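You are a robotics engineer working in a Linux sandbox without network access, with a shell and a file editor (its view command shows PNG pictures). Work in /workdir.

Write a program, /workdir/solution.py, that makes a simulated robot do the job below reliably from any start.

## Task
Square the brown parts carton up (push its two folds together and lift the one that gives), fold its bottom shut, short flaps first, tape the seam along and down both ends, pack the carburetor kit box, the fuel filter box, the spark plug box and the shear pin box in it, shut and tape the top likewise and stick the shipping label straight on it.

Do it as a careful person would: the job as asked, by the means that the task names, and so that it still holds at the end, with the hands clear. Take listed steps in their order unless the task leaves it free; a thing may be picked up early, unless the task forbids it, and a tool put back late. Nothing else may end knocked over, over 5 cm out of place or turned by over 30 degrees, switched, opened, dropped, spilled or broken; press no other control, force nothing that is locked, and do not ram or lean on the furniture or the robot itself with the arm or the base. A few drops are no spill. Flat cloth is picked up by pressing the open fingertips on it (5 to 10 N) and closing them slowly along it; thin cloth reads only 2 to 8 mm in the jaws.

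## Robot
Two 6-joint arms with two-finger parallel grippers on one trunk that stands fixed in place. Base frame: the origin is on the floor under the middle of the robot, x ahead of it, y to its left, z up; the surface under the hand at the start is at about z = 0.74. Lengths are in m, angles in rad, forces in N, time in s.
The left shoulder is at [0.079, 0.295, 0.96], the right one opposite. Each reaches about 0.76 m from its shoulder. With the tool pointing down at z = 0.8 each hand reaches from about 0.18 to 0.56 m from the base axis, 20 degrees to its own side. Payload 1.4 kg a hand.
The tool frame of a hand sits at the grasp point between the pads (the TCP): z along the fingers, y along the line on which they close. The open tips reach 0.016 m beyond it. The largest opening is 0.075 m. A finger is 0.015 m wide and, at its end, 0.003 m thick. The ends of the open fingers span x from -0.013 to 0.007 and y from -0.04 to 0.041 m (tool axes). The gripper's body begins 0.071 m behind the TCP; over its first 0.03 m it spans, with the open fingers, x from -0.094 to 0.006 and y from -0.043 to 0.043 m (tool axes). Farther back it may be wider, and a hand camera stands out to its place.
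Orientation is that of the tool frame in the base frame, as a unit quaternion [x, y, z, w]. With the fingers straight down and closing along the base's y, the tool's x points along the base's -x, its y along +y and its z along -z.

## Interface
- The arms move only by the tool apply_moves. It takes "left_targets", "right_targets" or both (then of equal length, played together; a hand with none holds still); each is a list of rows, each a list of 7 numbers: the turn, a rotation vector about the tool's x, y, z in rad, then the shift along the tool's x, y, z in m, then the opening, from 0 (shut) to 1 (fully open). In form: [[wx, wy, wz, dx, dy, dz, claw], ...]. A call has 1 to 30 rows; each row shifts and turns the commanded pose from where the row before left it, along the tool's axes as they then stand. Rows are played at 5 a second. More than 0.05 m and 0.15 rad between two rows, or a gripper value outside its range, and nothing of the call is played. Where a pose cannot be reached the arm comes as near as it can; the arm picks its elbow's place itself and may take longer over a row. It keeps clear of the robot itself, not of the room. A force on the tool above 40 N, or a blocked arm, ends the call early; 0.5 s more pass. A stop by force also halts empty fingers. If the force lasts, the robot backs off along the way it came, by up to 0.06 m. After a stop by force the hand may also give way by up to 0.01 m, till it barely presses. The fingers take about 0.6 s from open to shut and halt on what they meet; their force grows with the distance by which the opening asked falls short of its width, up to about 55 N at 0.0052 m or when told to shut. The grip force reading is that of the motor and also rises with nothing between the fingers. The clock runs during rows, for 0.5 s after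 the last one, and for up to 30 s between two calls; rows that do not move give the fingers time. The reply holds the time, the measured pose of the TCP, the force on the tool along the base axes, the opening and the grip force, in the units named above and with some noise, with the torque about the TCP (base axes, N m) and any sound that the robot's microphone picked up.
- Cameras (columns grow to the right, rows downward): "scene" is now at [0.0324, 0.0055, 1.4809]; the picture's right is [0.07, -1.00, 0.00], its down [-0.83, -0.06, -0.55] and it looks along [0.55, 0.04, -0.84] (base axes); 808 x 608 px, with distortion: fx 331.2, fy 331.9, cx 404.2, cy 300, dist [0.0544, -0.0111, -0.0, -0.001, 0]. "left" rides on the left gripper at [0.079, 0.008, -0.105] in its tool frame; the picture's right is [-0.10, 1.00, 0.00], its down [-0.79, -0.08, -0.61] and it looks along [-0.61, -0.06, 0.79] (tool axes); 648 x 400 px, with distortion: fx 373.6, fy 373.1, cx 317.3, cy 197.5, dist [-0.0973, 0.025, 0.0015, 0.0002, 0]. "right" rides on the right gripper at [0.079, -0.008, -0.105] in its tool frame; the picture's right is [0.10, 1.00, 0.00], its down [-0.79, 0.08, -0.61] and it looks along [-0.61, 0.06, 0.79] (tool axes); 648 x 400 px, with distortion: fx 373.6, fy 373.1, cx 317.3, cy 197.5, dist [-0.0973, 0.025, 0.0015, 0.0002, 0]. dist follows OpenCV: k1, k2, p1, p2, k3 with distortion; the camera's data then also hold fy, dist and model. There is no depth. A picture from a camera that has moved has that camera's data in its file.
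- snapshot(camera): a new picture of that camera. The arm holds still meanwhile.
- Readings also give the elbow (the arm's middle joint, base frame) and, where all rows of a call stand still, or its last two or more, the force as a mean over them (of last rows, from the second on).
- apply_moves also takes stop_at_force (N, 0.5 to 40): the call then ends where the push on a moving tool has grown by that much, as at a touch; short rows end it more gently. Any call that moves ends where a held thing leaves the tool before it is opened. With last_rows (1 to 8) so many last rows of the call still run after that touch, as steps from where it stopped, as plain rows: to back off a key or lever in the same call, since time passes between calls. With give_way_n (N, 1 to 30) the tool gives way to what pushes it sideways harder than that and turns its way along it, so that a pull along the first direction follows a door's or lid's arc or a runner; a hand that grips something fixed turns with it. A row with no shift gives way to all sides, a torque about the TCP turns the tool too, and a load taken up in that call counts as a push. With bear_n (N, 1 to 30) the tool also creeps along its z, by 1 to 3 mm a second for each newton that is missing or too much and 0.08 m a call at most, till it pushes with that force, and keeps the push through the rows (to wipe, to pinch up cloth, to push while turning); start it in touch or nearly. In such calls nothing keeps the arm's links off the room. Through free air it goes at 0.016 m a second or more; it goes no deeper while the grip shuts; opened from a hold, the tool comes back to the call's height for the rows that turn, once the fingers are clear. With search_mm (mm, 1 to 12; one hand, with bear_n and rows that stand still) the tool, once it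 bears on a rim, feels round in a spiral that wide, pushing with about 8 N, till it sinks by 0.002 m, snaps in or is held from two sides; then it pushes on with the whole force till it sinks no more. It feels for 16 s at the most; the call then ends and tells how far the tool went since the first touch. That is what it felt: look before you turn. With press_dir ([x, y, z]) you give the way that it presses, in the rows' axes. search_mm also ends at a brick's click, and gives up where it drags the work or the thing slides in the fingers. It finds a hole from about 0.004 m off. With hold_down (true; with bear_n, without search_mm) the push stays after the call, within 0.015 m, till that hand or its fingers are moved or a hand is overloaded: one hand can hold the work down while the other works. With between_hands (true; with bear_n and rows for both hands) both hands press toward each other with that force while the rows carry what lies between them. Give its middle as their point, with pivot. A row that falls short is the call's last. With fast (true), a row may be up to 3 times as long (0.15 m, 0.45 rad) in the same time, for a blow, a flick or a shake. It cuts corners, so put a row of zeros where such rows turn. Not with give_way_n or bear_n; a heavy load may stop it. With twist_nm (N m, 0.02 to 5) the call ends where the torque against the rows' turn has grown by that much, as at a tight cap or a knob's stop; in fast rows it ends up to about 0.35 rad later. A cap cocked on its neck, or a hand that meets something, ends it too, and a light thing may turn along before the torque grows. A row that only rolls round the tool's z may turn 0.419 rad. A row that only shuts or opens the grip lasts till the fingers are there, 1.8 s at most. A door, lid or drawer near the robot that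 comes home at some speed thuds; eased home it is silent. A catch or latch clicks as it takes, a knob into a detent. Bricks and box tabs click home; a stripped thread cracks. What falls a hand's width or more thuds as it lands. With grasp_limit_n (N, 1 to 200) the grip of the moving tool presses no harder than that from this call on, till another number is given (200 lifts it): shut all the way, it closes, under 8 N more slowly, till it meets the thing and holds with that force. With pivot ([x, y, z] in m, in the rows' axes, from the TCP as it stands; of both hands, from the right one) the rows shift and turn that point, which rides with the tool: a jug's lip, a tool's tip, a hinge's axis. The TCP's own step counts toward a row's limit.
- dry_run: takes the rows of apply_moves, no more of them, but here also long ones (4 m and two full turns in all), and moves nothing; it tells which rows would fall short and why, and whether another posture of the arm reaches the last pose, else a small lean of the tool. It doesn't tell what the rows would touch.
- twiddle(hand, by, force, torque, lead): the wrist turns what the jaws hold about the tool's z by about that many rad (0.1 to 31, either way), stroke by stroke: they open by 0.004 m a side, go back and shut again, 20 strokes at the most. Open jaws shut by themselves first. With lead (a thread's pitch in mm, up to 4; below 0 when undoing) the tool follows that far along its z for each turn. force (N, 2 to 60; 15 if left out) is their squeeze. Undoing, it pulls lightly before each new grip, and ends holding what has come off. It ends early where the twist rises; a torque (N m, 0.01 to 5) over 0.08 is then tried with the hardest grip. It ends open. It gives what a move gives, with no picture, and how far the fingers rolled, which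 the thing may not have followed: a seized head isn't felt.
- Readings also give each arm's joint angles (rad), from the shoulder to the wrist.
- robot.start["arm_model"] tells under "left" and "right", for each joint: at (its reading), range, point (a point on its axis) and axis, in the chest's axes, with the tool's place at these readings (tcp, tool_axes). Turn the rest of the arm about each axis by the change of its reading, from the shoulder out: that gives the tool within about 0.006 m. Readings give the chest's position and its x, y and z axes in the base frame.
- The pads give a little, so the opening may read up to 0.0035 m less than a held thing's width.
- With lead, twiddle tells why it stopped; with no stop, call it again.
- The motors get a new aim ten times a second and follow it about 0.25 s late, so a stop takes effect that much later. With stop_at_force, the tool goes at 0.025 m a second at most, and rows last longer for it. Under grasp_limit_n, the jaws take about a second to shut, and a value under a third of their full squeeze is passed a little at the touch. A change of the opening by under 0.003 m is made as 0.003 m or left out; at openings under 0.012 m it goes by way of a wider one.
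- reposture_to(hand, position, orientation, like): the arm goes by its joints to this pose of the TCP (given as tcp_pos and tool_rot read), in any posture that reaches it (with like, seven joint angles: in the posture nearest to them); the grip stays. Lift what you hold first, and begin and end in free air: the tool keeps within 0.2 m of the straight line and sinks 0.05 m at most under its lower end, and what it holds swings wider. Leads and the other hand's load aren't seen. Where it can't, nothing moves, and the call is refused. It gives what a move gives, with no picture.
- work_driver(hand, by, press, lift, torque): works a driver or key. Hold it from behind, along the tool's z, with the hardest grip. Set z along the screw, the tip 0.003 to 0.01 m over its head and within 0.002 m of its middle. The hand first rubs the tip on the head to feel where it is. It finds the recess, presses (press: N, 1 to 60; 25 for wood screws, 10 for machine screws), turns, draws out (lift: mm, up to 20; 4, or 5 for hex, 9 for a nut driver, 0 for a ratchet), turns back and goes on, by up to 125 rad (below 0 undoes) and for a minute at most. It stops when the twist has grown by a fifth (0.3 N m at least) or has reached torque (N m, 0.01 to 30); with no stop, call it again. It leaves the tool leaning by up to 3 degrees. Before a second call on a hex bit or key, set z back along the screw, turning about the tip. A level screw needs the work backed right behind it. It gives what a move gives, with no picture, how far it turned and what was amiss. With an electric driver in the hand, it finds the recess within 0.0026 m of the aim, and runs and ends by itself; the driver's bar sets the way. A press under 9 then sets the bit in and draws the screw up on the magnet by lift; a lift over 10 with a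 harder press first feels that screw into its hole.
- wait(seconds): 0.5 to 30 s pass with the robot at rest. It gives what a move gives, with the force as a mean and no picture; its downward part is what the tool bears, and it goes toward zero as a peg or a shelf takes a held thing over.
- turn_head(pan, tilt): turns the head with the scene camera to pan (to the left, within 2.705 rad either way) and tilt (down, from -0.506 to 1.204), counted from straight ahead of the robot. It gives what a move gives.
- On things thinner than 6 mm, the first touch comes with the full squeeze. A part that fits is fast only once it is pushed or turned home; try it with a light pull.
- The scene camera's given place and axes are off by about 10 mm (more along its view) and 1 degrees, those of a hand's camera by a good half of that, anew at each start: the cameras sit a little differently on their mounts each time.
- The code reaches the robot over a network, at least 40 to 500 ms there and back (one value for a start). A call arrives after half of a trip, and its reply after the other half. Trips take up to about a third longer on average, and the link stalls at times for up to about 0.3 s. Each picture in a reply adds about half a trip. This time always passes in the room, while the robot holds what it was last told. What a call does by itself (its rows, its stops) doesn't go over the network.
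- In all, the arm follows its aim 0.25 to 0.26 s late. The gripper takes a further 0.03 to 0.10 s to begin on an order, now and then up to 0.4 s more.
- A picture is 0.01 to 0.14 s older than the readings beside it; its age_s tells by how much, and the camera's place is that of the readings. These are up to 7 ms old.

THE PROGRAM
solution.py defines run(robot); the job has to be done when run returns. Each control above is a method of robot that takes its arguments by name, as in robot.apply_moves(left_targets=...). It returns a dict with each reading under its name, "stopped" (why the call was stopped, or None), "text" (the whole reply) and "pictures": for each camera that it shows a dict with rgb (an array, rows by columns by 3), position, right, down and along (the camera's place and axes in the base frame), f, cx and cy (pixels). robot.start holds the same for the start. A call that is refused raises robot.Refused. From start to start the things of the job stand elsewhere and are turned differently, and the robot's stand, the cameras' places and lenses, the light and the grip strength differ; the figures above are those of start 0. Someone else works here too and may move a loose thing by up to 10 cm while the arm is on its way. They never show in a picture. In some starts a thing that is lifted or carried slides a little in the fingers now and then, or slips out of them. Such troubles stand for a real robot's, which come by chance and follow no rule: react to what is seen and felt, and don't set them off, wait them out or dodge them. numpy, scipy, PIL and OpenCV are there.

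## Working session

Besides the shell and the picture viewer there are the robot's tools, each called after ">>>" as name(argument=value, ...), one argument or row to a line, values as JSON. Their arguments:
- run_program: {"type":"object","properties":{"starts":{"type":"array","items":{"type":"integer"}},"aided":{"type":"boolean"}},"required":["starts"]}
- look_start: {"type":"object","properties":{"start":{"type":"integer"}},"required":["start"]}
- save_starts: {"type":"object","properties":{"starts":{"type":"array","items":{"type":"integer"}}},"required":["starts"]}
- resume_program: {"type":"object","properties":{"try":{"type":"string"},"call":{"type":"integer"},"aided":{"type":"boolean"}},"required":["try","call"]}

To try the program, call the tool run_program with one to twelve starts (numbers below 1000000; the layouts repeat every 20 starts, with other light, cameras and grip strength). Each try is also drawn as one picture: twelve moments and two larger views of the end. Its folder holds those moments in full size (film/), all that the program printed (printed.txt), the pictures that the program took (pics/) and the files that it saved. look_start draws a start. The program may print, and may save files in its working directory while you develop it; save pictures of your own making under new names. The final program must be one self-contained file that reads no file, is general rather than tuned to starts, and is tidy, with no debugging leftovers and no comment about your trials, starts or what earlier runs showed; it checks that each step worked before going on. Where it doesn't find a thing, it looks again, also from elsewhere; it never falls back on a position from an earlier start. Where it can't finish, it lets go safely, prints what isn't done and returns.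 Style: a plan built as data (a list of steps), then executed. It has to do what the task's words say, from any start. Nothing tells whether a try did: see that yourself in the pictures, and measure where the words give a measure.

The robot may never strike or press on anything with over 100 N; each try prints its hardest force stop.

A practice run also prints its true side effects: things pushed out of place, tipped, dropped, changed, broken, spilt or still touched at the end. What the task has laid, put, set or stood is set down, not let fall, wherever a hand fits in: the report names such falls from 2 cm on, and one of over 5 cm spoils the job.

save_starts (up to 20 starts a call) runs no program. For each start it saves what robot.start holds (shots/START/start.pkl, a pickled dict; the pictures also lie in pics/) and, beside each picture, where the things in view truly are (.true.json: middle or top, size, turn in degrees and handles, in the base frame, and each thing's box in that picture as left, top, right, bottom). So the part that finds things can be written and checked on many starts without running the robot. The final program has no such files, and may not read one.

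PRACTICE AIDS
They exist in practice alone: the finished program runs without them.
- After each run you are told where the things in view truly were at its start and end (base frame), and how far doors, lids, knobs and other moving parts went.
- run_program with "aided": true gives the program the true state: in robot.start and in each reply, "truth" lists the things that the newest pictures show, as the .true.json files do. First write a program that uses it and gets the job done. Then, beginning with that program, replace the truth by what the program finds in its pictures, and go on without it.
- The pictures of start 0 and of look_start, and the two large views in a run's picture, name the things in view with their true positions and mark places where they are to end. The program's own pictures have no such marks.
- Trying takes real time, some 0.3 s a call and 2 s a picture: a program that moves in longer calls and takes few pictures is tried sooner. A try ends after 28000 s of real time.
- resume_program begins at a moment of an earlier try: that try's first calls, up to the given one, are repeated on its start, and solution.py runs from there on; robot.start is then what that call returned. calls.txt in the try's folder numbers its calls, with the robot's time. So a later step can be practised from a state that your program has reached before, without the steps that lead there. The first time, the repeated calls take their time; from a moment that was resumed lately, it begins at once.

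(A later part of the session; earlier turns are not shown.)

```bash
cd /workdir; ls; wc -l src/*.py dev/*.py; cat src/10_geometry.py
```

```text
__pycache__
build
dev
pics
runs
shots
solution.py
src
start0
   141 src/10_geometry.py
   181 src/20_arm.py
   193 src/30_camera.py
   161 src/40_body.py
   295 src/50_things.py
    84 src/60_job.py
   132 src/62_square.py
   120 src/64_flaps.py
   222 src/66_tape.py
     7 src/90_plan.py
    64 dev/ba.py
    34 dev/ba2.py
    31 dev/ba3.py
    53 dev/ba4.py
     6 dev/build.py
     4 dev/crop.py
    16 dev/d.py
    35 dev/dry.py
    30 dev/evalcal.py
    19 dev/fake.py
   138 dev/geo.py
   104 dev/harness.py
    20 dev/kin0.py
    24 dev/lay.py
   215 dev/lib.py
    14 dev/mont.py
    19 dev/opt.py
    22 dev/ortho.py
   303 dev/stages.py
    40 dev/survey_opt.py
    16 dev/top.py
    18 dev/views.py
  2761 total
"""Square a flat carton, shut and tape its bottom, pack four boxes, shut and tape its top, label it.

The job is the list PLAN at the end of this file. Lengths are in m, forces in N and angles in
degrees, except for joint angles, which are in rad. All places are in the robot's base frame.
"""
import math
from dataclasses import dataclass, field, replace

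import cv2
import numpy as np
from scipy.linalg import block_diag
from scipy.optimize import minimize
from scipy.spatial.transform import Rotation


class Trouble(Exception):
    """A step did not go as it should."""


# ---------------------------------------------------------------------------------------------
# Geometry
# ---------------------------------------------------------------------------------------------

X, Y, Z = np.eye(3)
NOTHING = np.zeros(3)
TABLE = .74


def vec(*values):
    return np.array(values, float)


def size(v):
    return float(np.linalg.norm(v))


def unit(v):
    return v / size(v)


def sin(angle):
    return math.sin(math.radians(angle))


def cos(angle):
    return math.cos(math.radians(angle))


def atan(y, x):
    return math.degrees(math.atan2(y, x))


def heading(v):
    return atan(v[1], v[0])


def level(angle):
    """The level direction with this heading."""
    return vec(cos(angle), sin(angle), 0)


def nearest(angle, target, period=360):
    """The angle that is equivalent to this one and nearest to the target."""
    return (angle - target + period / 2) % period - period / 2 + target


def at_height(point, z):
    return vec(point[0], point[1], z)


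def from_rotvec(w):
    return cv2.Rodrigues(np.asarray(w, float))[0]


def to_rotvec(matrix):
    return Rotation.from_matrix(matrix).as_rotvec()


def spin(axis, angle):
    return from_rotvec(axis * math.radians(angle))


def blend(first, second, share):
    """The orientation part way from the first to the second."""
    return first @ from_rotvec(to_rotvec(first.T @ second) * share)


def frame(z, x):
    """Axes with this z, and with x as near to the given one as it can be."""
    z = unit(z)
    x = unit(x - z * (x @ z))
    return np.c_[x, np.cross(z, x), z]


def tool(bearing, tilt, roll=0):
    """A hand that leans from straight down toward a bearing; at roll 0 its camera is behind."""
    return spin(Z, bearing) @ spin(Y, -tilt) @ frame(-Z, -X) @ spin(Z, roll)


def tool_along(value, table):
    """The hand for a value between those of a table {value: (bearing, tilt, roll)}."""
    return tool(*[np.interp(value, list(table), column) for column in zip(*table.values())])


@dataclass
class Block:
    """A cuboid."""
    middle: np.ndarray
    axes: np.ndarray
    half: np.ndarray

    def corners(self):
        signs = np.array([(i, j, k) for i in (-1, 1) for j in (-1, 1) for k in (-1, 1)])
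        return self.middle + (signs * self.half) @ self.axes.T

    def gap(self, balls):
        """The least distance to balls, which are rows of x, y, z and radius."""
        beyond = np.abs((balls[:, :3] - self.middle) @ self.axes) - self.half
        outside = np.linalg.norm(np.maximum(beyond, 0), axis=1)
        return float((outside + np.minimum(beyond.max(1), 0) - balls[:, 3]).min())

    def floor_gap(self, other):
        """The distance between the outlines of two upright blocks, as seen from above."""
        a, b = self.corners(), other.corners()
        sides = np.c_[self.axes[:, :2], other.axes[:, :2]]
        a, b = a @ sides, b @ sides
        return float(np.maximum(a.min(0) - b.max(0), b.min(0) - a.max(0)).max())


def upright(place, bearing, length, width, height, foot=TABLE):
    return Block(at_height(place, foot + height / 2), spin(Z, bearing), vec(length, width, height) / 2)


def ball_row(start, end, radius, count):
    return np.c_[np.linspace(start, end, count), np.full(count, radius)]


def ball_gap(a, b):
    return float((np.linalg.norm(a[:, None, :3] - b[None, :, :3], axis=2) - a[:, None, 3] - b[:, 3]).min())
```

```bash
cd /workdir; cat src/20_arm.py src/40_body.py
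```

```text
# ---------------------------------------------------------------------------------------------
# The arms
# ---------------------------------------------------------------------------------------------

LOW = vec(-2.583, -1.536, .3, -1.536, .035, -2.059)
HIGH = vec(3.019, 2.059, 3.054, 1.536, 3.107, 2.059)
STIFFNESS = vec(80, 80, 80, 10, 10, 10)      # N m / rad, of the motors
FLEX = vec(.001, .0012, .0003, .013, .009, .013)   # rad / N m, behind the motors
MOST_YIELD = .105       # a hand that stays much farther behind its command counts as blocked
FLANGE = np.array([[0., 0, 1], [0, 1, 0], [-1, 0, 0]])
WIDEST = .075
TIP = vec(0, 0, .016)
FINGER_BALLS = 14
BASE_PLATE = Block(vec(0, 0, .835), np.eye(3), vec(.16, .44, .015))


def chain(side, q):
    """The TCP, the tool's axes, and a point on and the axis of each joint (side 1 is left)."""
    axes = (-side * Z, Y, Y, Y, side * Z, -side * X)
    zeros = (0, 0, math.pi / 2, 0, math.pi / 2, 0)
    links = ((.02, 0, 0), (0, 0, .264), (.245, 0, .06), (.074, 0, 0), (0, 0, 0), (.1663, 0, -.044))
    point, turn, points, hinges = vec(.06, side * .3, .96), np.eye(3), [], []
    for angle, axis, zero, link in zip(q, axes, zeros, links):
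        points.append(point)
        hinges.append(turn @ axis)
        turn = turn @ from_rotvec(axis * (angle - zero))
        point = point + turn @ link
    return point, turn @ FLANGE, np.array(points), np.array(hinges)


def solve_joints(side, point, turn):
    """The joints for a pose, regardless of their ranges. Beyond its reach the arm is stretched."""
    wrist = point - turn @ vec(.044, 0, .1663) - vec(.06, side * .3, .96)
    swing = math.atan2(wrist[1], wrist[0])
    hand = from_rotvec(-swing * Z) @ turn @ FLANGE.T
    sway, pitch = math.asin(np.clip(hand[1, 0], -1, 1)), math.atan2(-hand[2, 0], hand[0, 0])
    rest = from_rotvec(-sway * Z) @ from_rotvec(-pitch * Y) @ hand
    out = math.hypot(wrist[0], wrist[1]) - .02 - .074 * math.cos(pitch)
    up = wrist[2] + .074 * math.sin(pitch)
    upper, fore = .264, math.hypot(.245, .06)
    span = (out ** 2 + up ** 2 - upper ** 2 - fore ** 2) / (2 * upper * fore)
    bend = math.acos(np.clip(span, -1, 1))
    shoulder = math.atan2(out, up) - math.atan2(fore * math.sin(bend), upper + fore * math.cos(bend))
    elbow = bend + math.atan2(.06, .245)
    nod = nearest(pitch - shoulder - elbow + math.pi / 2, 0, 2 * math.pi)
    return vec(-side * swing, shoulder, elbow - max(0, span - 1), nod, math.pi / 2 + side * sway,
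               -side * math.atan2(rest[2, 1], rest[1, 1]))


def leeway(q):
    """How far the joints are from the ends of their ranges."""
    return float(min((q - LOW).min(), (HIGH - q).min()))


def weight_torque(side, q):
    """What the arm's own weight exerts on each joint."""
    point, turn, joints, hinges = chain(side, q)
    masses = ((1., (joints[1] + joints[2]) / 2), (.9, (joints[2] + joints[3]) / 2),
              (.4, (joints[3] + joints[4]) / 2), (.35, joints[4]), (.55, point - turn @ vec(.04, 0, .09)))
    torque = np.zeros(6)
    for n, (mass, middle) in enumerate(masses, 2):
        torque[:n] += (np.cross(middle - joints[:n], -9.81 * mass * Z) * hinges[:n]).sum(1)
    return torque


def hand_balls(opening):
    """Balls that fill a hand, in the tool frame; those of the fingers come first."""
    finger = ((0, .003, .009, .007), (-.008, .005, -.006, .011), (-.004, .007, -.026, .011),
              (-.026, .008, -.026, .014), (-.008, .011, -.05, .015), (-.04, .011, -.048, .016),
              (-.076, .012, -.055, .017))
    balls = [(x, s * (opening / 2 + y), z, r) for x, y, z, r in finger for s in (-1, 1)]
    balls += [(x, y, -.086, .024) for x in (-.072, -.016) for y in (-.022, .022)]
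    balls += [(-.044, 0, -.115, .032), (-.044, 0, -.155, .032), (.02, 0, -.108, .011),
              (.055, 0, -.12, .011), (.088, 0, -.12, .019)]
    return np.array(balls)


def arm_balls(side, q, opening, load=None):
    """Balls that fill an arm and its load. The last seven are the upper arm."""
    point, turn, joints, hinges = chain(side, q)
    hand = hand_balls(opening) if load is None else np.r_[hand_balls(opening), load]
    motor = side * hinges[4]
    crook = joints[2] - np.cross(hinges[2], unit(joints[3] - joints[2])) * .055
    return np.r_[np.c_[point + hand[:, :3] @ turn.T, hand[:, 3]],
                 ball_row(joints[4], joints[4] + motor * .055, .032, 3),
                 ball_row(joints[3], joints[4] + motor * .04, .032, 3),
                 ball_row(joints[3], crook, .036, 8), ball_row(joints[2], joints[1], .042, 7)]


def body_gap(balls):
    """How far an arm is from the robot's base plate and head mast."""
    mast = (np.hypot(balls[:, 0] + .04, balls[:, 1]) - balls[:, 3]).min() - .04
    return min(BASE_PLATE.gap(balls[:-7]), mast)


@dataclass
class Goal:
    """The tool's point `at` is to rest at `place` and exert `push` (and `twist`) there."""
    place: np.ndarray
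    turn: np.ndarray
    grip: float = None
    push: np.ndarray = field(default_factory=NOTHING.copy)
    at: np.ndarray = field(default_factory=TIP.copy)
    twist: np.ndarray = field(default_factory=NOTHING.copy)

    def joints(self, side):
        return solve_joints(side, self.place - self.turn @ self.at, self.turn)

    def shifted(self, step, **changes):
        return replace(self, place=self.place + step, **changes)


class Arm:
    """One arm: its readings, its commanded pose, and how both differ from where it truly is."""

    def __init__(self, name, side):
        self.name, self.side = name, side
        self.offset, self.flex = np.zeros(6), FLEX.copy()
        self.reading = self.opening = self.aim = None
        self.grip = 1.
        self.load = None       # balls that fill what the hand holds, in the tool frame

    def read(self, reply):
        self.reading = np.delete(reply[self.name + '_joint angles'], 2)
        self.opening = reply[self.name + '_opening']

    def relax(self, reply):
        """Take the measured pose as the commanded one, as the robot does after a stop."""
        self.aim = (np.array(reply[self.name + '_tcp_pos']),
                    Rotation.from_quat(reply[self.name + '_tool_rot']).as_matrix())

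    def aim_joints(self):
        return solve_joints(self.side, *self.aim)

    def torque(self):
        return STIFFNESS * (self.aim_joints() - self.reading)

    def joints(self):
        return self.reading + self.offset + self.flex * (weight_torque(self.side, self.reading) - self.torque())

    def turn(self):
        return chain(self.side, self.joints())[1]

    def point(self, at=TIP):
        point, turn = chain(self.side, self.joints())[:2]
        return point + turn @ at

    def here(self, at=TIP, **changes):
        return Goal(self.point(at), self.turn(), at=at, **changes)

    def balls(self, q=None):
        return arm_balls(self.side, self.joints() if q is None else q, self.opening, self.load)

    def comfort(self, goal, blocks=()):
        """The least of the joints' leeway at a goal and ten times the arm's clearance there."""
        q = goal.joints(self.side)
        balls = arm_balls(self.side, q, WIDEST * (self.grip if goal.grip is None else goal.grip))
        above = (balls[FINGER_BALLS:, 2] - balls[FINGER_BALLS:, 3]).min() - TABLE
        return min(leeway(q), 10 * min(above, body_gap(balls) + .01, *(block.gap(balls) for block in blocks)))

    def ease(self, goal, wanted=.2):
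        """The goal, with the hand leaned outward as far as it takes to give the joints some leeway."""
        if leeway(goal.joints(self.side)) >= wanted:
            return goal
        outward = tool(heading(goal.place - vec(.06, self.side * .3, 0)), 70)[:, 2]
        axis = unit(np.cross(goal.turn[:, 2], outward))
        leaned = [replace(goal, turn=spin(axis, angle) @ goal.turn) for angle in range(0, 42, 2)]
        return max(leaned, key=lambda each: min(wanted, leeway(each.joints(self.side))))

    def command(self, goal):
        """The joints to ask for, so that the soft arm reaches a goal and exerts its force."""
        q = self.ease(goal, .04).joints(self.side)
        if leeway(q) < -.15:
            raise Trouble(f'the {self.name} hand cannot reach there')
        point, _, joints, hinges = chain(self.side, q)
        torque = np.cross(hinges, goal.place - joints) @ goal.push + hinges @ goal.twist
        torque /= max(1, size(chain(self.side, q + torque / STIFFNESS)[0] - point) / MOST_YIELD)
        q = q - self.offset - self.flex * (weight_torque(self.side, q) - torque) + torque / STIFFNESS
        return np.clip(q, LOW + .005, HIGH - .005)


# ---------------------------------------------------------------------------------------------
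# Moving and looking
# ---------------------------------------------------------------------------------------------

class Body:
    """The robot, commanded in true places."""

    def __init__(self, robot):
        self.robot = robot
        self.left, self.right = self.arms = Arm('left', 1), Arm('right', -1)
        self.errors = {side: Calibration.USUAL[part] for side, part in Calibration.PART.items()}
        self.heard = ''
        for arm in self.arms:
            arm.read(robot.start)
            arm.relax(robot.start)

    def call(self, name, **arguments):
        try:
            reply = getattr(self.robot, name)(**arguments)
        except self.robot.Refused as refusal:
            raise Trouble(f'the robot refused a move ({refusal})') from refusal
        if 'left_tcp_pos' in reply:
            for arm in self.arms:
                arm.read(reply)
        self.heard += ''.join(line for line in reply['text'].splitlines() if 'heard' in line)
        return reply

    def other(self, arm):
        return self.right if arm is self.left else self.left

    def wait(self, seconds):
        self.call('wait', seconds=seconds)

    def calibrate(self, errors):
        self.errors = errors
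        for arm in self.arms:
            arm.offset, arm.flex = errors[arm.side][6:12], errors[arm.side][12:18]

    def look(self, arm=None):
        """A picture from the head, or from a hand."""
        camera = arm.name if arm else 'scene'
        view = View(self.call('snapshot', camera=camera)['pictures'][camera], arm)
        view.place, view.axes = view.pose(self.errors[view.side])
        view.robot = np.concatenate([each.balls()[:FINGER_BALLS if each is arm else None] for each in self.arms])
        return view

    def play(self, tracks, **options):
        """Send {arm: [(TCP, axes, grip), ...]} as rows."""
        count = max(map(len, tracks.values()))
        for start in range(0, count, 30):
            targets = {}
            for arm, track in tracks.items():
                rows = []
                for k in range(start, min(start + 30, count)):
                    point, turn, arm.grip = track[min(k, len(track) - 1)]
                    old_point, old_turn = arm.aim
                    rows.append([*to_rotvec(old_turn.T @ turn), *((point - old_point) @ old_turn), arm.grip])
                    arm.aim = point, turn
                targets[arm.name + '_targets'] = np.array(rows).tolist()
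            reply = self.call('apply_moves', **targets, **options)
            short = [key for key in reply if 'hand out of reach' in key]
            if reply['stopped'] or short:
                for arm in tracks:
                    arm.relax(reply)
                raise Trouble(f'a move ended early ({reply["stopped"] or short[0]})')

    def move(self, goals, step=.03, swing=.12, **options):
        """Take the hands along straight lines through {arm: [goal, ...]}, in step with each other."""
        tracks = {arm: [(*arm.aim, arm.grip)] for arm in goals}
        for k in range(max(map(len, goals.values()))):
            ends, rows = {}, 1
            for arm, track in tracks.items():
                goal = goals[arm][min(k, len(goals[arm]) - 1)]
                point, turn = chain(arm.side, arm.command(goal))[:2]
                ends[arm] = point, turn, track[-1][2] if goal.grip is None else goal.grip
                rows = max(rows, math.ceil(size(point - track[-1][0]) / step),
                           math.ceil(size(to_rotvec(track[-1][1].T @ turn)) / swing))
            for arm, (point, turn, grip) in ends.items():
                old_point, old_turn, _ = tracks[arm][-1]
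                tracks[arm] += [(old_point + (point - old_point) * share, blend(old_turn, turn, share), grip)
                                for share in np.arange(1, rows + 1) / rows]
        self.play({arm: track[1:] for arm, track in tracks.items()}, **options)

    def go(self, arm, *goals, **options):
        self.move({arm: list(goals)}, **options)

    def set_grip(self, arm, grip, **options):
        self.play({arm: [(*arm.aim, grip)] * 3}, **options)

    def travel(self, arm, goal, blocks=(), step=.04):
        """Take a hand through free air to a goal, by its joints and clear of everything."""
        end = arm.command(arm.ease(goal))
        grip = arm.grip if goal.grip is None else goal.grip
        route = find_route(arm, arm.aim_joints(), end, self.other(arm).balls(), blocks)
        track = []
        for a, b in zip(route, route[1:]):
            for rows in range(1, 200):
                poses = [chain(arm.side, q)[:2] for q in np.linspace(a, b, rows + 1)]
                if all(size(p[0] - q[0]) < step and np.trace(p[1].T @ q[1]) > 1 + 2 * math.cos(3.5 * step)
                       for p, q in zip(poses, poses[1:])):
                    break
            track += [(*pose, grip) for pose in poses[1:]]
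        self.play({arm: track})

    def settle(self, goals, tolerance=.002):
        """Trim the commands until the free hands are at {arm: goal}; returns the trimmed goals."""
        trimmed = dict(goals)
        for _ in range(3):
            misses = {arm: goal.place - arm.point(goal.at) for arm, goal in goals.items()}
            if max(map(size, misses.values())) < tolerance:
                break
            trimmed = {arm: goal.shifted(misses[arm].clip(-.01, .01)) for arm, goal in trimmed.items()}
            self.move({arm: [goal] for arm, goal in trimmed.items()})
        return trimmed


def clearance(balls, other, blocks):
    """How far an arm is from the table, the robot, the other arm and the blocks."""
    return min((balls[:, 2] - balls[:, 3]).min() - TABLE, body_gap(balls) + .01, ball_gap(balls, other) - .015,
               *(block.gap(balls) for block in blocks), 1)


def find_route(arm, start, end, other, blocks):
    """Joint waypoints from start to end that keep clear, or as clear as the two ends are."""
    def room(q):
        return clearance(arm.balls(q + arm.offset), other, blocks)

    ends = [(q, room(q)) for q in (start, end)]

    def shortfall(route):
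        worst = 0
        for a, b in zip(route, route[1:]):
            for q in np.linspace(a, b, 3 + int(np.abs(b - a).max() / .08))[1:]:
                needed = min(.03, *(gap + .08 * max(0, np.abs(q - near).max() - .1) - .003 for near, gap in ends))
                worst = max(worst, needed - room(q))
                if worst > best[0]:
                    return worst
        return worst

    def lifted(q, rise):
        point, turn = chain(arm.side, q)[:2]
        return np.clip(solve_joints(arm.side, point + Z * rise, turn), LOW + .03, HIGH - .03)

    routes = [[start, end]]
    for rise in (.05, .1, .16, .23):
        routes += [[start, lifted((start + end) / 2, rise), end], [start, lifted(start, rise), end],
                   [start, lifted(end, rise), end], [start, lifted(start, rise), lifted(end, rise), end]]
    chance = np.random.default_rng(0)
    for _ in range(60):
        via = np.clip(lifted((start + end) / 2, .12) + chance.normal(0, .35, 6), LOW + .1, HIGH - .1)
        routes.append([start, lifted(start, .07), via, lifted(end, .07), end])
    best = (.02, None)
    for route in routes:
        best = min(best, (shortfall(route), route), key=lambda pair: pair[0])
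        if best[0] <= 0:
            break
    if best[1] is None:
        raise Trouble(f'the {arm.name} hand finds no free way')
    return best[1]
```

```bash
cd /workdir; cat src/30_camera.py src/50_things.py
```

```text
# ---------------------------------------------------------------------------------------------
# Cameras, and their calibration together with the arms
# ---------------------------------------------------------------------------------------------

class View:
    """An undistorted picture, with the camera's pose as it was read and as it truly was."""

    def __init__(self, picture, arm=None):
        self.focus, self.middle = vec(picture['f'], picture['fy']), vec(picture['cx'], picture['cy'])
        lens = np.r_[np.c_[np.diag(self.focus), self.middle], [Z]]
        straight = cv2.initUndistortRectifyMap(lens, np.array(picture['dist'], float), None, lens,
                                               picture['rgb'].shape[1::-1], cv2.CV_32FC1)
        self.rgb = cv2.remap(picture['rgb'], *straight, cv2.INTER_CUBIC)
        self.robot = np.zeros((0, 4))
        self.told = np.array(picture['position']), np.c_[picture['right'], picture['down'], picture['along']]
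        self.place, self.axes = self.told
        self.side = arm.side if arm else 0
        if arm:
            self.reading = arm.reading
            self.strain = weight_torque(arm.side, arm.reading) - arm.torque()
            self.hand = chain(arm.side, arm.reading)[:2]

    def pose(self, errors):
        """The true pose, given the mount's shift and turn and the joints' offsets and flex."""
        place, axes = self.told
        if self.side:
            point, turn = chain(self.side, self.reading + errors[6:12] + errors[12:18] * self.strain)[:2]
            change = turn @ self.hand[1].T
            place, axes = point + change @ (place - self.hand[0]), change @ axes
        return place + axes @ errors[:3], axes @ from_rotvec(errors[3:6])

    def pixels(self, points):
        local = (np.reshape(points, (-1, 3)) - self.place) @ self.axes
        return local[:, :2] / np.maximum(local[:, 2:], .02) * self.focus + self.middle

    def slopes(self, pixels):
        return (np.reshape(pixels, (-1, 2)) - self.middle) / self.focus

    def on_level(self, pixels, z):
        """Where the rays of these pixels meet the level plane at height z."""
        slopes = self.slopes(pixels)
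        rays = np.c_[slopes, np.ones(len(slopes))] @ self.axes.T
        return self.place + rays * (z - self.place[2]) / np.minimum(rays[:, 2:], -.01)


def features(view):
    grey = cv2.cvtColor(view.rgb, cv2.COLOR_RGB2GRAY)
    keys, looks = cv2.SIFT_create(1500, contrastThreshold=.02).detectAndCompute(grey, None)
    if len(keys) < 10:
        return np.zeros((0, 2)), np.zeros((0, 128), np.float32)
    return view.slopes(np.array([key.pt for key in keys]) - .25), np.sqrt(looks / looks.sum(1, keepdims=True))


def matches(first, second):
    """Index pairs of the features that two pictures share."""
    (slopes_a, looks_a), (slopes_b, looks_b) = first, second
    if min(len(looks_a), len(looks_b)) < 10:
        return []
    unlike = 1 - looks_a @ looks_b.T
    rows, best = np.arange(len(unlike)), unlike.argmin(1)
    two = np.partition(unlike, 1, axis=1)
    moved = np.linalg.norm(slopes_a - slopes_b[best], axis=1) > .007
    rows = rows[(unlike.argmin(0)[best] == rows) & (two[:, 0] < .6 * two[:, 1]) & moved]
    if len(rows) < 10:
        return []
    _, fits = cv2.findEssentialMat(slopes_a[rows], slopes_b[best[rows]], np.eye(3), cv2.RANSAC, .999, .003)
    if fits is None or fits.sum() < 10:
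        return []
    rows = rows[fits.ravel() > 0]
    return list(zip(rows, best[rows]))


def sightings(views):
    """Marks that show in several views: for each sighting its mark, its view and its slopes."""
    found = [features(view) for view in views]
    parent = {}

    def root(key):
        while parent.setdefault(key, key) != key:
            parent[key] = key = parent[parent[key]]
        return key

    for i in range(len(views)):
        for j in range(i):
            for a, b in matches(found[i], found[j]):
                parent[root((i, *found[i][0][a]))] = root((j, *found[j][0][b]))
    tracks = {}
    for key in list(parent):
        tracks.setdefault(root(key), []).append(key)
    tracks = [track for track in tracks.values() if len({key[0] for key in track}) == len(track) > 2]
    if len(tracks) < 40:
        raise Trouble('the cameras see too little in common')
    table = np.array([(n, *key) for n, track in enumerate(tracks) for key in track])
    return table[:, 0].astype(int), table[:, 1].astype(int), table[:, 2:]


class Calibration:
    """Bundle adjustment of the cameras' mounts and of the joints' offsets and flex."""
    PART = {0: slice(0, 6), 1: slice(6, 24), -1: slice(24, 42)}
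    HAND = np.r_[.004, .004, .006, [.007] * 3, .015, .01, .01, .025, .035, .04, FLEX * .2]
    SPREAD = np.r_[.007, .007, .012, [.013] * 3, HAND, HAND]
    USUAL = np.r_[np.zeros(18), FLEX, np.zeros(12), FLEX]
    JITTER = {0: [.0002] * 3 + [.001] * 3, 1: [.0005] * 3 + [.002] * 3, -1: [.0005] * 3 + [.002] * 3}

    def __init__(self, views):
        self.views = views
        self.mark, self.view, self.slopes = sightings(views)
        self.spread = np.concatenate([self.SPREAD] + [self.JITTER[view.side] for view in views])
        self.usual = np.r_[self.USUAL, np.zeros(6 * len(views))]
        self.errors = self.usual.copy()
        self.heights = np.full(self.mark.max() + 1, np.nan)
        places, axes, _ = self.cameras()
        rays = np.einsum('kij,kj->ki', axes[self.view], np.c_[self.slopes, np.ones(len(self.slopes))])
        across = np.eye(3) - rays[:, :, None] * rays[:, None, :] / (rays ** 2).sum(1)[:, None, None]
        pull = self.per_mark(np.einsum('kij,kj->ki', across, places[self.view])) + 1e-4 * vec(.7, 0, .8)
        self.points = np.linalg.solve(self.per_mark(across) + 1e-4 * np.eye(3), pull[..., None])[..., 0]
        self.adjust(40, 20, 10, 5, 3, 2, 1.5, 1, 1, 1)

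    def per_mark(self, values):
        sums = np.zeros((len(self.heights), *values.shape[1:]))
        np.add.at(sums, self.mark, values)
        return sums

    def cameras(self):
        """All camera poses, and how they change with the errors."""
        places, axes, change = [], [], np.zeros((len(self.views), 6, len(self.errors)))
        for k, view in enumerate(self.views):
            part, own = self.PART[view.side], slice(42 + 6 * k, 48 + 6 * k)
            place, turn = view.pose(self.errors[part])
            for j, nudge in enumerate(np.eye(part.stop - part.start) * 1e-5, part.start):
                nudged = view.pose(self.errors[part] + nudge)
                twist = nudged[1] @ turn.T
                change[k, :, j] = np.r_[nudged[0] - place, twist[2, 1], twist[0, 2], twist[1, 0]] / 1e-5
            change[k, :, own] = np.eye(6)
            places.append(place + self.errors[own][:3])
            axes.append(from_rotvec(self.errors[own][3:]) @ turn)
        return np.array(places), np.array(axes), change.reshape(-1, len(self.errors))

    def adjust(self, *tolerances):
        """One robust Gauss-Newton step for each tolerance, in pixels."""
        count = len(self.views)
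        for tolerance in tolerances:
            places, axes, change = self.cameras()
            axes = axes[self.view]
            for settle in (True, True, False):
                rays = self.points[self.mark] - places[self.view]
                local = np.einsum('kj,kji->ki', rays, axes)
                depth = np.maximum(local[:, 2:], .05)
                miss = 370 * (self.slopes - local[:, :2] / depth)
                self.miss = np.linalg.norm(miss, axis=1)
                trust = (depth[:, 0] > .17) / (tolerance + self.miss ** 2 / tolerance) ** 2
                by_point = (axes.transpose(0, 2, 1)[:, :2] - (local[:, :2] / depth)[:, :, None]
                            * axes[:, None, :, 2]) * 370 / depth[:, :, None]
                firm = self.per_mark(np.einsum('k,kai,kaj->kij', trust, by_point, by_point)) + 100 * np.eye(3)
                pull = self.per_mark(np.einsum('k,kai,ka->ki', trust, by_point, miss))
                rise = self.heights - self.points[:, 2]
                hold = np.nan_to_num(1 / (.003 + rise ** 2 / .003) ** 2)
                firm[:, 2, 2] += hold
                pull[:, 2] += hold * np.nan_to_num(rise)
                give = np.linalg.inv(firm)
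                if settle:
                    self.points += np.einsum('nij,nj->ni', give, pull)
            by_camera = np.concatenate([-by_point, np.cross(by_point, rays[:, None, :])], 2)
            own, force = np.zeros((count, 6, 6)), np.zeros((count, 6))
            np.add.at(own, self.view, np.einsum('k,kai,kaj->kij', trust, by_camera, by_camera))
            np.add.at(force, self.view, np.einsum('k,kai,ka->ki', trust, by_camera, miss))
            link = np.zeros((count, 6, len(self.points), 3))
            link[self.view, :, self.mark] = np.einsum('k,kai,kaj->kij', trust, by_camera, by_point)
            passed = np.einsum('vinj,njk->vink', link, give, optimize=True).reshape(6 * count, -1)
            link = link.reshape(6 * count, -1)
            self.normal = change.T @ (block_diag(*own) - passed @ link.T) @ change + np.diag(self.spread ** -2)
            step = np.linalg.solve(self.normal, change.T @ (force.ravel() - passed @ pull.ravel())
                                   - (self.errors - self.usual) / self.spread ** 2)
            self.errors += step
            self.points += np.einsum('nij,nj->ni', give, pull - (link.T @ (change @ step)).reshape(-1, 3))

    def sure_marks(self):
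        """Which marks were seen well from both a hand and elsewhere."""
        from_hand = np.array([view.side != 0 for view in self.views])[self.view]
        return self.per_mark((self.miss < 1) * from_hand * 1.) >= 3

    def level_with(self, blocks):
        """Adjust again, with the marks on top of these blocks held at their known height."""
        for block in blocks:
            local = (self.points - block.middle) @ block.axes
            above = (np.abs(local[:, :2]) < block.half[:2] - .004).all(1)
            self.heights[above & (np.abs(local[:, 2] - block.half[2]) < .02)] = block.middle[2] + block.half[2]
        self.adjust(1, 1, 1, 1)

    def result(self):
        return {side: self.errors[part].copy() for side, part in self.PART.items()}


# ---------------------------------------------------------------------------------------------
# The things, and how to find them
# ---------------------------------------------------------------------------------------------

# Colours after balancing on the grey table: least and greatest hue, and the saturation at an edge.
BROWN = (22, 40, .22)
ORANGE = (20, 40, .56)
RED = (-18, 14, .33)
GUN_COLOURS = (-18, 40, .52)


def balanced(view):
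    """Hue, saturation and brightness, such that the table is grey and of brightness 1."""
    if not hasattr(view, 'hsv'):
        spots = np.array([(x, y, TABLE) for x in np.arange(.25, .62, .01) for y in np.arange(-.6, .5, .01)])
        u, v = view.pixels(spots).round().astype(int).T
        seen = (u >= 0) & (u < view.rgb.shape[1]) & (v >= 0) & (v < view.rgb.shape[0])
        colours = view.rgb[v[seen], u[seen]][~hidden(view)[v[seen], u[seen]]] + 1.
        colours = colours[np.ptp(colours, axis=1) < .3 * colours.max(1)]
        grey = np.median(colours, axis=0) if len(colours) > 20 else vec(115, 115, 115)
        view.hsv = cv2.cvtColor(((view.rgb + 1.) / grey).astype(np.float32), cv2.COLOR_RGB2HSV)
    return view.hsv


def outline(view, points):
    return cv2.convexHull(view.pixels(points).astype(np.float32))[:, 0]


def hidden(view, blocks=()):
    """The pixels that the robot or these blocks may cover."""
    mask = np.zeros(view.rgb.shape[:2], np.uint8)
    depths = (view.robot[:, :3] - view.place) @ view.axes[:, 2]
    for pixel, radius, depth in zip(view.pixels(view.robot[:, :3]), view.robot[:, 3], depths):
        if depth > .03:
            slant = math.hypot(1, size(view.slopes(pixel)) / 2)
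            cv2.circle(mask, pixel.astype(int).tolist(), int((radius + .003) * slant / depth * view.focus[0] + 2), 1, -1)
    for block in [*blocks, *([] if view.side else [BASE_PLATE])]:
        cv2.fillConvexPoly(mask, outline(view, block.corners()).round().astype(np.int32), 1)
    return mask > 0


def tinted(view, colour):
    """For each pixel, from 1 where it has this colour to -1 where it has not."""
    low, high, edge = colour
    hue, saturation, brightness = cv2.split(balanced(view))
    inside = (high - low) / 2 - np.abs(nearest(hue, (low + high) / 2) - (low + high) / 2)
    return np.minimum.reduce([(saturation - edge) / .12, inside / 3, (brightness - .2) / .05]).clip(-1, 1)


def patches(evidence, least=25):
    """The pixels of each connected patch, largest first."""
    mask = cv2.morphologyEx((evidence > 0).astype(np.uint8), cv2.MORPH_CLOSE, np.ones((3, 3), np.uint8))
    _, labels, stats, _ = cv2.connectedComponentsWithStats(mask)
    order = [n for n in np.argsort(-stats[:, cv2.CC_STAT_AREA]) if n and stats[n, cv2.CC_STAT_AREA] >= least]
    return [np.argwhere(labels == n)[:, ::-1] for n in order[:12]]


def within_reach(point):
    return -.05 < point[0] < .8 and abs(point[1]) < .75


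class Fit:
    """Lays the outline of a shape over the evidence in a picture.

    A shape is a function from numbers to solids, each given by its corners. `cover` tells how well
    the pixels within the outline agree, `spill` how much of its border is of the same colour, and
    `seen` how much of it is in view.
    """

    def __init__(self, view, evidence, shape, starts, steps, unknown):
        self.view, self.shape = view, shape
        pixels = view.pixels(np.concatenate([solid for start in starts for solid in shape(start)]))
        pad = 8 + .15 * np.ptp(pixels, axis=0).max()
        self.corner = np.floor(pixels.min(0) - pad).clip(-500, 1000)
        extent = np.ceil(pixels.max(0) + pad - self.corner).clip(1, 900).astype(int)
        self.zoom = float(np.clip(300 / extent.max(), .5, 4))
        warp = np.c_[np.eye(2), -self.corner] * self.zoom
        area = (extent * self.zoom).astype(int).tolist()
        self.known = cv2.warpAffine((~unknown).astype(np.float32), warp, area)
        self.evidence = cv2.warpAffine(np.where(unknown, 0, evidence).astype(np.float32), warp, area)
        self.values = np.array(max(starts, key=self.score), float)
        for scale in (1, .3):
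            simplex = self.values + np.r_[[np.zeros(len(steps))], np.diag(steps) * scale]
            self.values = minimize(lambda values: -self.score(values), self.values, method='Nelder-Mead', options=dict(
                initial_simplex=simplex, maxfev=50 * len(steps), xatol=1, fatol=.3)).x
        inside = self.draw(self.values) > 127
        border = (cv2.dilate(inside.astype(np.uint8), np.ones((17, 17), np.uint8)) > 0) & ~cv2.dilate(
            inside.astype(np.uint8), np.ones((7, 7), np.uint8)).astype(bool)
        self.seen = self.known[inside].sum() / max(1, inside.sum())
        self.cover = (self.evidence[inside] > 0).sum() / max(1, self.known[inside].sum())
        self.spill = (self.evidence[border] > 0).sum() / max(1, self.known[border].sum())
        self.quality = self.cover - self.spill if self.seen > .3 else 0

    def draw(self, values):
        mask = np.zeros(self.evidence.shape, np.uint8)
        for solid in self.shape(values):
            corners = ((outline(self.view, solid) - self.corner) * self.zoom).clip(-5000, 5000)
            cv2.fillConvexPoly(mask, (corners * 16).astype(np.int32), 255, cv2.LINE_AA, 4)
        return mask

    def score(self, values):
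        return float(np.vdot(self.draw(values).astype(np.float32), self.evidence)) / 255


def thickest(patch):
    """The pixel that lies deepest inside a patch."""
    corner = patch.min(0) - 1
    mask = np.zeros(np.ptp(patch, axis=0) + 3, np.uint8)
    mask[tuple((patch - corner).T)] = 1
    return corner + np.unravel_index(cv2.distanceTransform(mask, cv2.DIST_L2, 5).argmax(), mask.shape)


def search(view, evidence, shape, height, bearings, unknown, centre=lambda patch: patch.mean(0), least=.65):
    """Fit a shape of x, y and bearing to each patch that may be it; returns the best fit or None."""
    fits = []
    for patch in patches(np.where(unknown, 0, evidence)):
        middle = view.on_level(centre(patch), height)[0]
        starts = [vec(*middle[:2], bearing) for bearing in bearings]
        expected = cv2.contourArea(outline(view, np.concatenate(shape(starts[0]))))
        if within_reach(middle) and .12 < len(patch) / max(expected, 1) < 2.5:
            fits.append(Fit(view, evidence, shape, starts, (.008, .008, 8), unknown))
    best = max(fits, key=lambda fit: fit.quality * min(1, fit.seen + .3), default=None)
    return best if best and best.quality > least else None


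@dataclass(eq=False)
class Box:
    name: str
    measures: tuple
    colour: tuple
    place: np.ndarray = None
    bearing: float = 0.
    packed: bool = False

    def block(self, values=None, foot=TABLE):
        x, y, bearing = (*self.place[:2], self.bearing) if values is None else values
        return upright((x, y), bearing, *self.measures, foot)

    def find(self, view, blocks=()):
        evidence = tinted(view, self.colour)
        lettering = cv2.morphologyEx(evidence, cv2.MORPH_CLOSE, np.ones((21, 21) if view.side else (7, 7)))
        fit = search(view, lettering, lambda values: [self.block(values).corners()], TABLE + self.measures[2] * .7,
                     range(0, 180, 15), hidden(view, blocks))
        if fit:
            self.place, self.bearing = at_height(fit.values, TABLE), fit.values[2]
        return fit


@dataclass(eq=False)
class Gun:
    """The tape gun. Its own axes: x from the handle's middle to the roller, z up as it lies."""
    place: np.ndarray = None
    bearing: float = 0.
    name = 'tape gun'
    HEIGHT = TABLE + .029
    ROLL = vec(.1244, .024, 0)
    ROLLER = vec(.231, -.032, 0)
    BALANCE, WEIGHT = vec(.11, .01, 0), 4.5
    SOLIDS = (Block(NOTHING, np.eye(3), vec(.06, .011, .015)).corners(),
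              ROLL + [level(angle) * .054 + Z * z for angle in range(0, 360, 20) for z in (-.025, .025)])

    def point(self, own):
        return self.place + spin(Z, self.bearing) @ own

    def block(self):
        return upright(self.point(vec(.093, .017, 0)), self.bearing, .307, .125, .06)

    def find(self, view, blocks=()):
        def shape(values):
            return [at_height(values, self.HEIGHT) + (solid - self.ROLL) @ spin(Z, values[2]).T for solid in self.SOLIDS]

        fit = search(view, tinted(view, GUN_COLOURS), shape, self.HEIGHT, range(0, 360, 4),
                     hidden(view, blocks), thickest, .7)
        if fit:
            self.bearing = nearest(fit.values[2], -50)
            self.place = at_height(fit.values, self.HEIGHT) - spin(Z, self.bearing) @ self.ROLL
        return fit


@dataclass(eq=False)
class Label:
    """The label on its feeder. The bearing points from its free end to the feeder."""
    place: np.ndarray = None
    bearing: float = 0.
    name = 'shipping label'
    HEIGHT = TABLE + .075
    LENGTH, WIDTH = .114, .076

    def block(self, values=None):
        x, y, bearing = (*self.place[:2], self.bearing) if values is None else values
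        return upright((x, y), bearing, self.LENGTH, self.WIDTH, 0, self.HEIGHT)

    def feeder(self):
        return upright(self.place + level(self.bearing) * .026, self.bearing, .125, .125, .075)

    def find(self, view, blocks=()):
        _, saturation, brightness = cv2.split(balanced(view))
        white = np.minimum((brightness - 1.35) / .25, (.25 - saturation) / .05).clip(-1, 1)
        white = cv2.morphologyEx(white, cv2.MORPH_CLOSE, np.ones((21, 21) if view.side else (7, 7)))
        fit = search(view, white, lambda values: [self.block(values).corners()], self.HEIGHT, range(0, 180, 15),
                     hidden(view, blocks))
        if fit:
            self.place = at_height(fit.values, self.HEIGHT)
            self.bearing = nearest(fit.values[2], heading(self.place) / 2, 180)
        return fit


@dataclass(eq=False)
class FlatCarton:
    """The folded carton. The bearing points from its bottom flaps to its top flaps."""
    place: np.ndarray = None
    bearing: float = 0.
    name = 'flat carton'

    def block(self, values=None):
        x, y, bearing = (*self.place[:2], self.bearing) if values is None else values
        return upright((x, y), bearing, .256, .361, .009)

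    def point(self, ahead, left, up):
        return self.place + spin(Z, self.bearing) @ vec(ahead, left, up)

    def find(self, view, blocks=()):
        evidence = np.minimum(tinted(view, BROWN), -tinted(view, GUN_COLOURS))
        fit = search(view, cv2.morphologyEx(evidence, cv2.MORPH_CLOSE, np.ones((5, 5))),
                     lambda values: [self.block(values).corners()], TABLE + .009, range(-90, 90, 6),
                     hidden(view, blocks))
        if fit:
            self.place, self.bearing = at_height(fit.values, TABLE), nearest(fit.values[2], 0, 180)
        return fit


@dataclass(eq=False)
class Carton:
    """The squared carton. The bearing runs along its seam, away from the robot.

    `flaps` are the angles of the near, far, left and right flap of the end that is being shut:
    0 is in line with the wall, 90 is shut. `quarters` counts the quarter turns from bottom up.
    """
    place: np.ndarray
    bearing: float
    flaps: np.ndarray
    quarters: int = 0
    shear: float = 0.
    name = 'carton'
    LENGTH, WIDTH, HEIGHT, FLAP, BOARD = .21, .15, .106, .075, .0037

    @property
    def along(self):
        return level(self.bearing)

    @property
    def across(self):
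        return level(self.bearing + 90)

    @property
    def middle(self):
        return at_height(self.place, TABLE + (.129, .109, .0567)[self.quarters])

    def point(self, along, across, up):
        """A point, counted from the middle of the shut upper face."""
        return self.middle + self.along * along + self.across * across + Z * (self.HEIGHT / 2 + self.BOARD + up)

    def block(self):
        if self.quarters == 1:
            return upright(self.place - self.along * .036, self.bearing, .19, .165, .22)
        height = self.point(0, 0, self.FLAP * max(0, cos(self.flaps.min())))[2] - TABLE
        return upright(self.place, self.bearing, .22, .16, height)


def find_leaflet(marks):
    """The leaning board with the instructions, as the plane that holds the most marks."""
    marks = marks[(marks[:, 2] > TABLE + .02) & (marks[:, 2] < TABLE + .3) & (marks[:, 0] < .9)]
    best = []
    for bearing in range(-70, 71):
        axes = spin(Z, bearing) @ spin(Y, 27)
        depths = marks @ axes[:, 0]
        for depth in np.arange(.1, .5, .004) - TABLE * sin(27) + .25:
            on = np.abs(depths - depth) < .005
            if on.sum() > len(best):
                best, found = marks[on], (axes, depth)
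    if len(best) < 20:
        return None
    axes, depth = found
    across = np.percentile(best @ axes[:, 1], (3, 97)).mean()
    middle = axes @ vec(depth, across, (TABLE + .133 - depth * axes[2, 0]) / axes[2, 2])
    return Block(middle, axes, vec(.004, .23, .155))


def boxes():
    return [Box('carburetor kit box', (.100, .054, .034), (200, 245, .3)),
            Box('fuel filter box', (.085, .042, .042), (90, 150, .24)),
            Box('spark plug box', (.088, .050, .026), (41, 66, .4)),
            Box('shear pin box', (.070, .045, .030), RED)]
```

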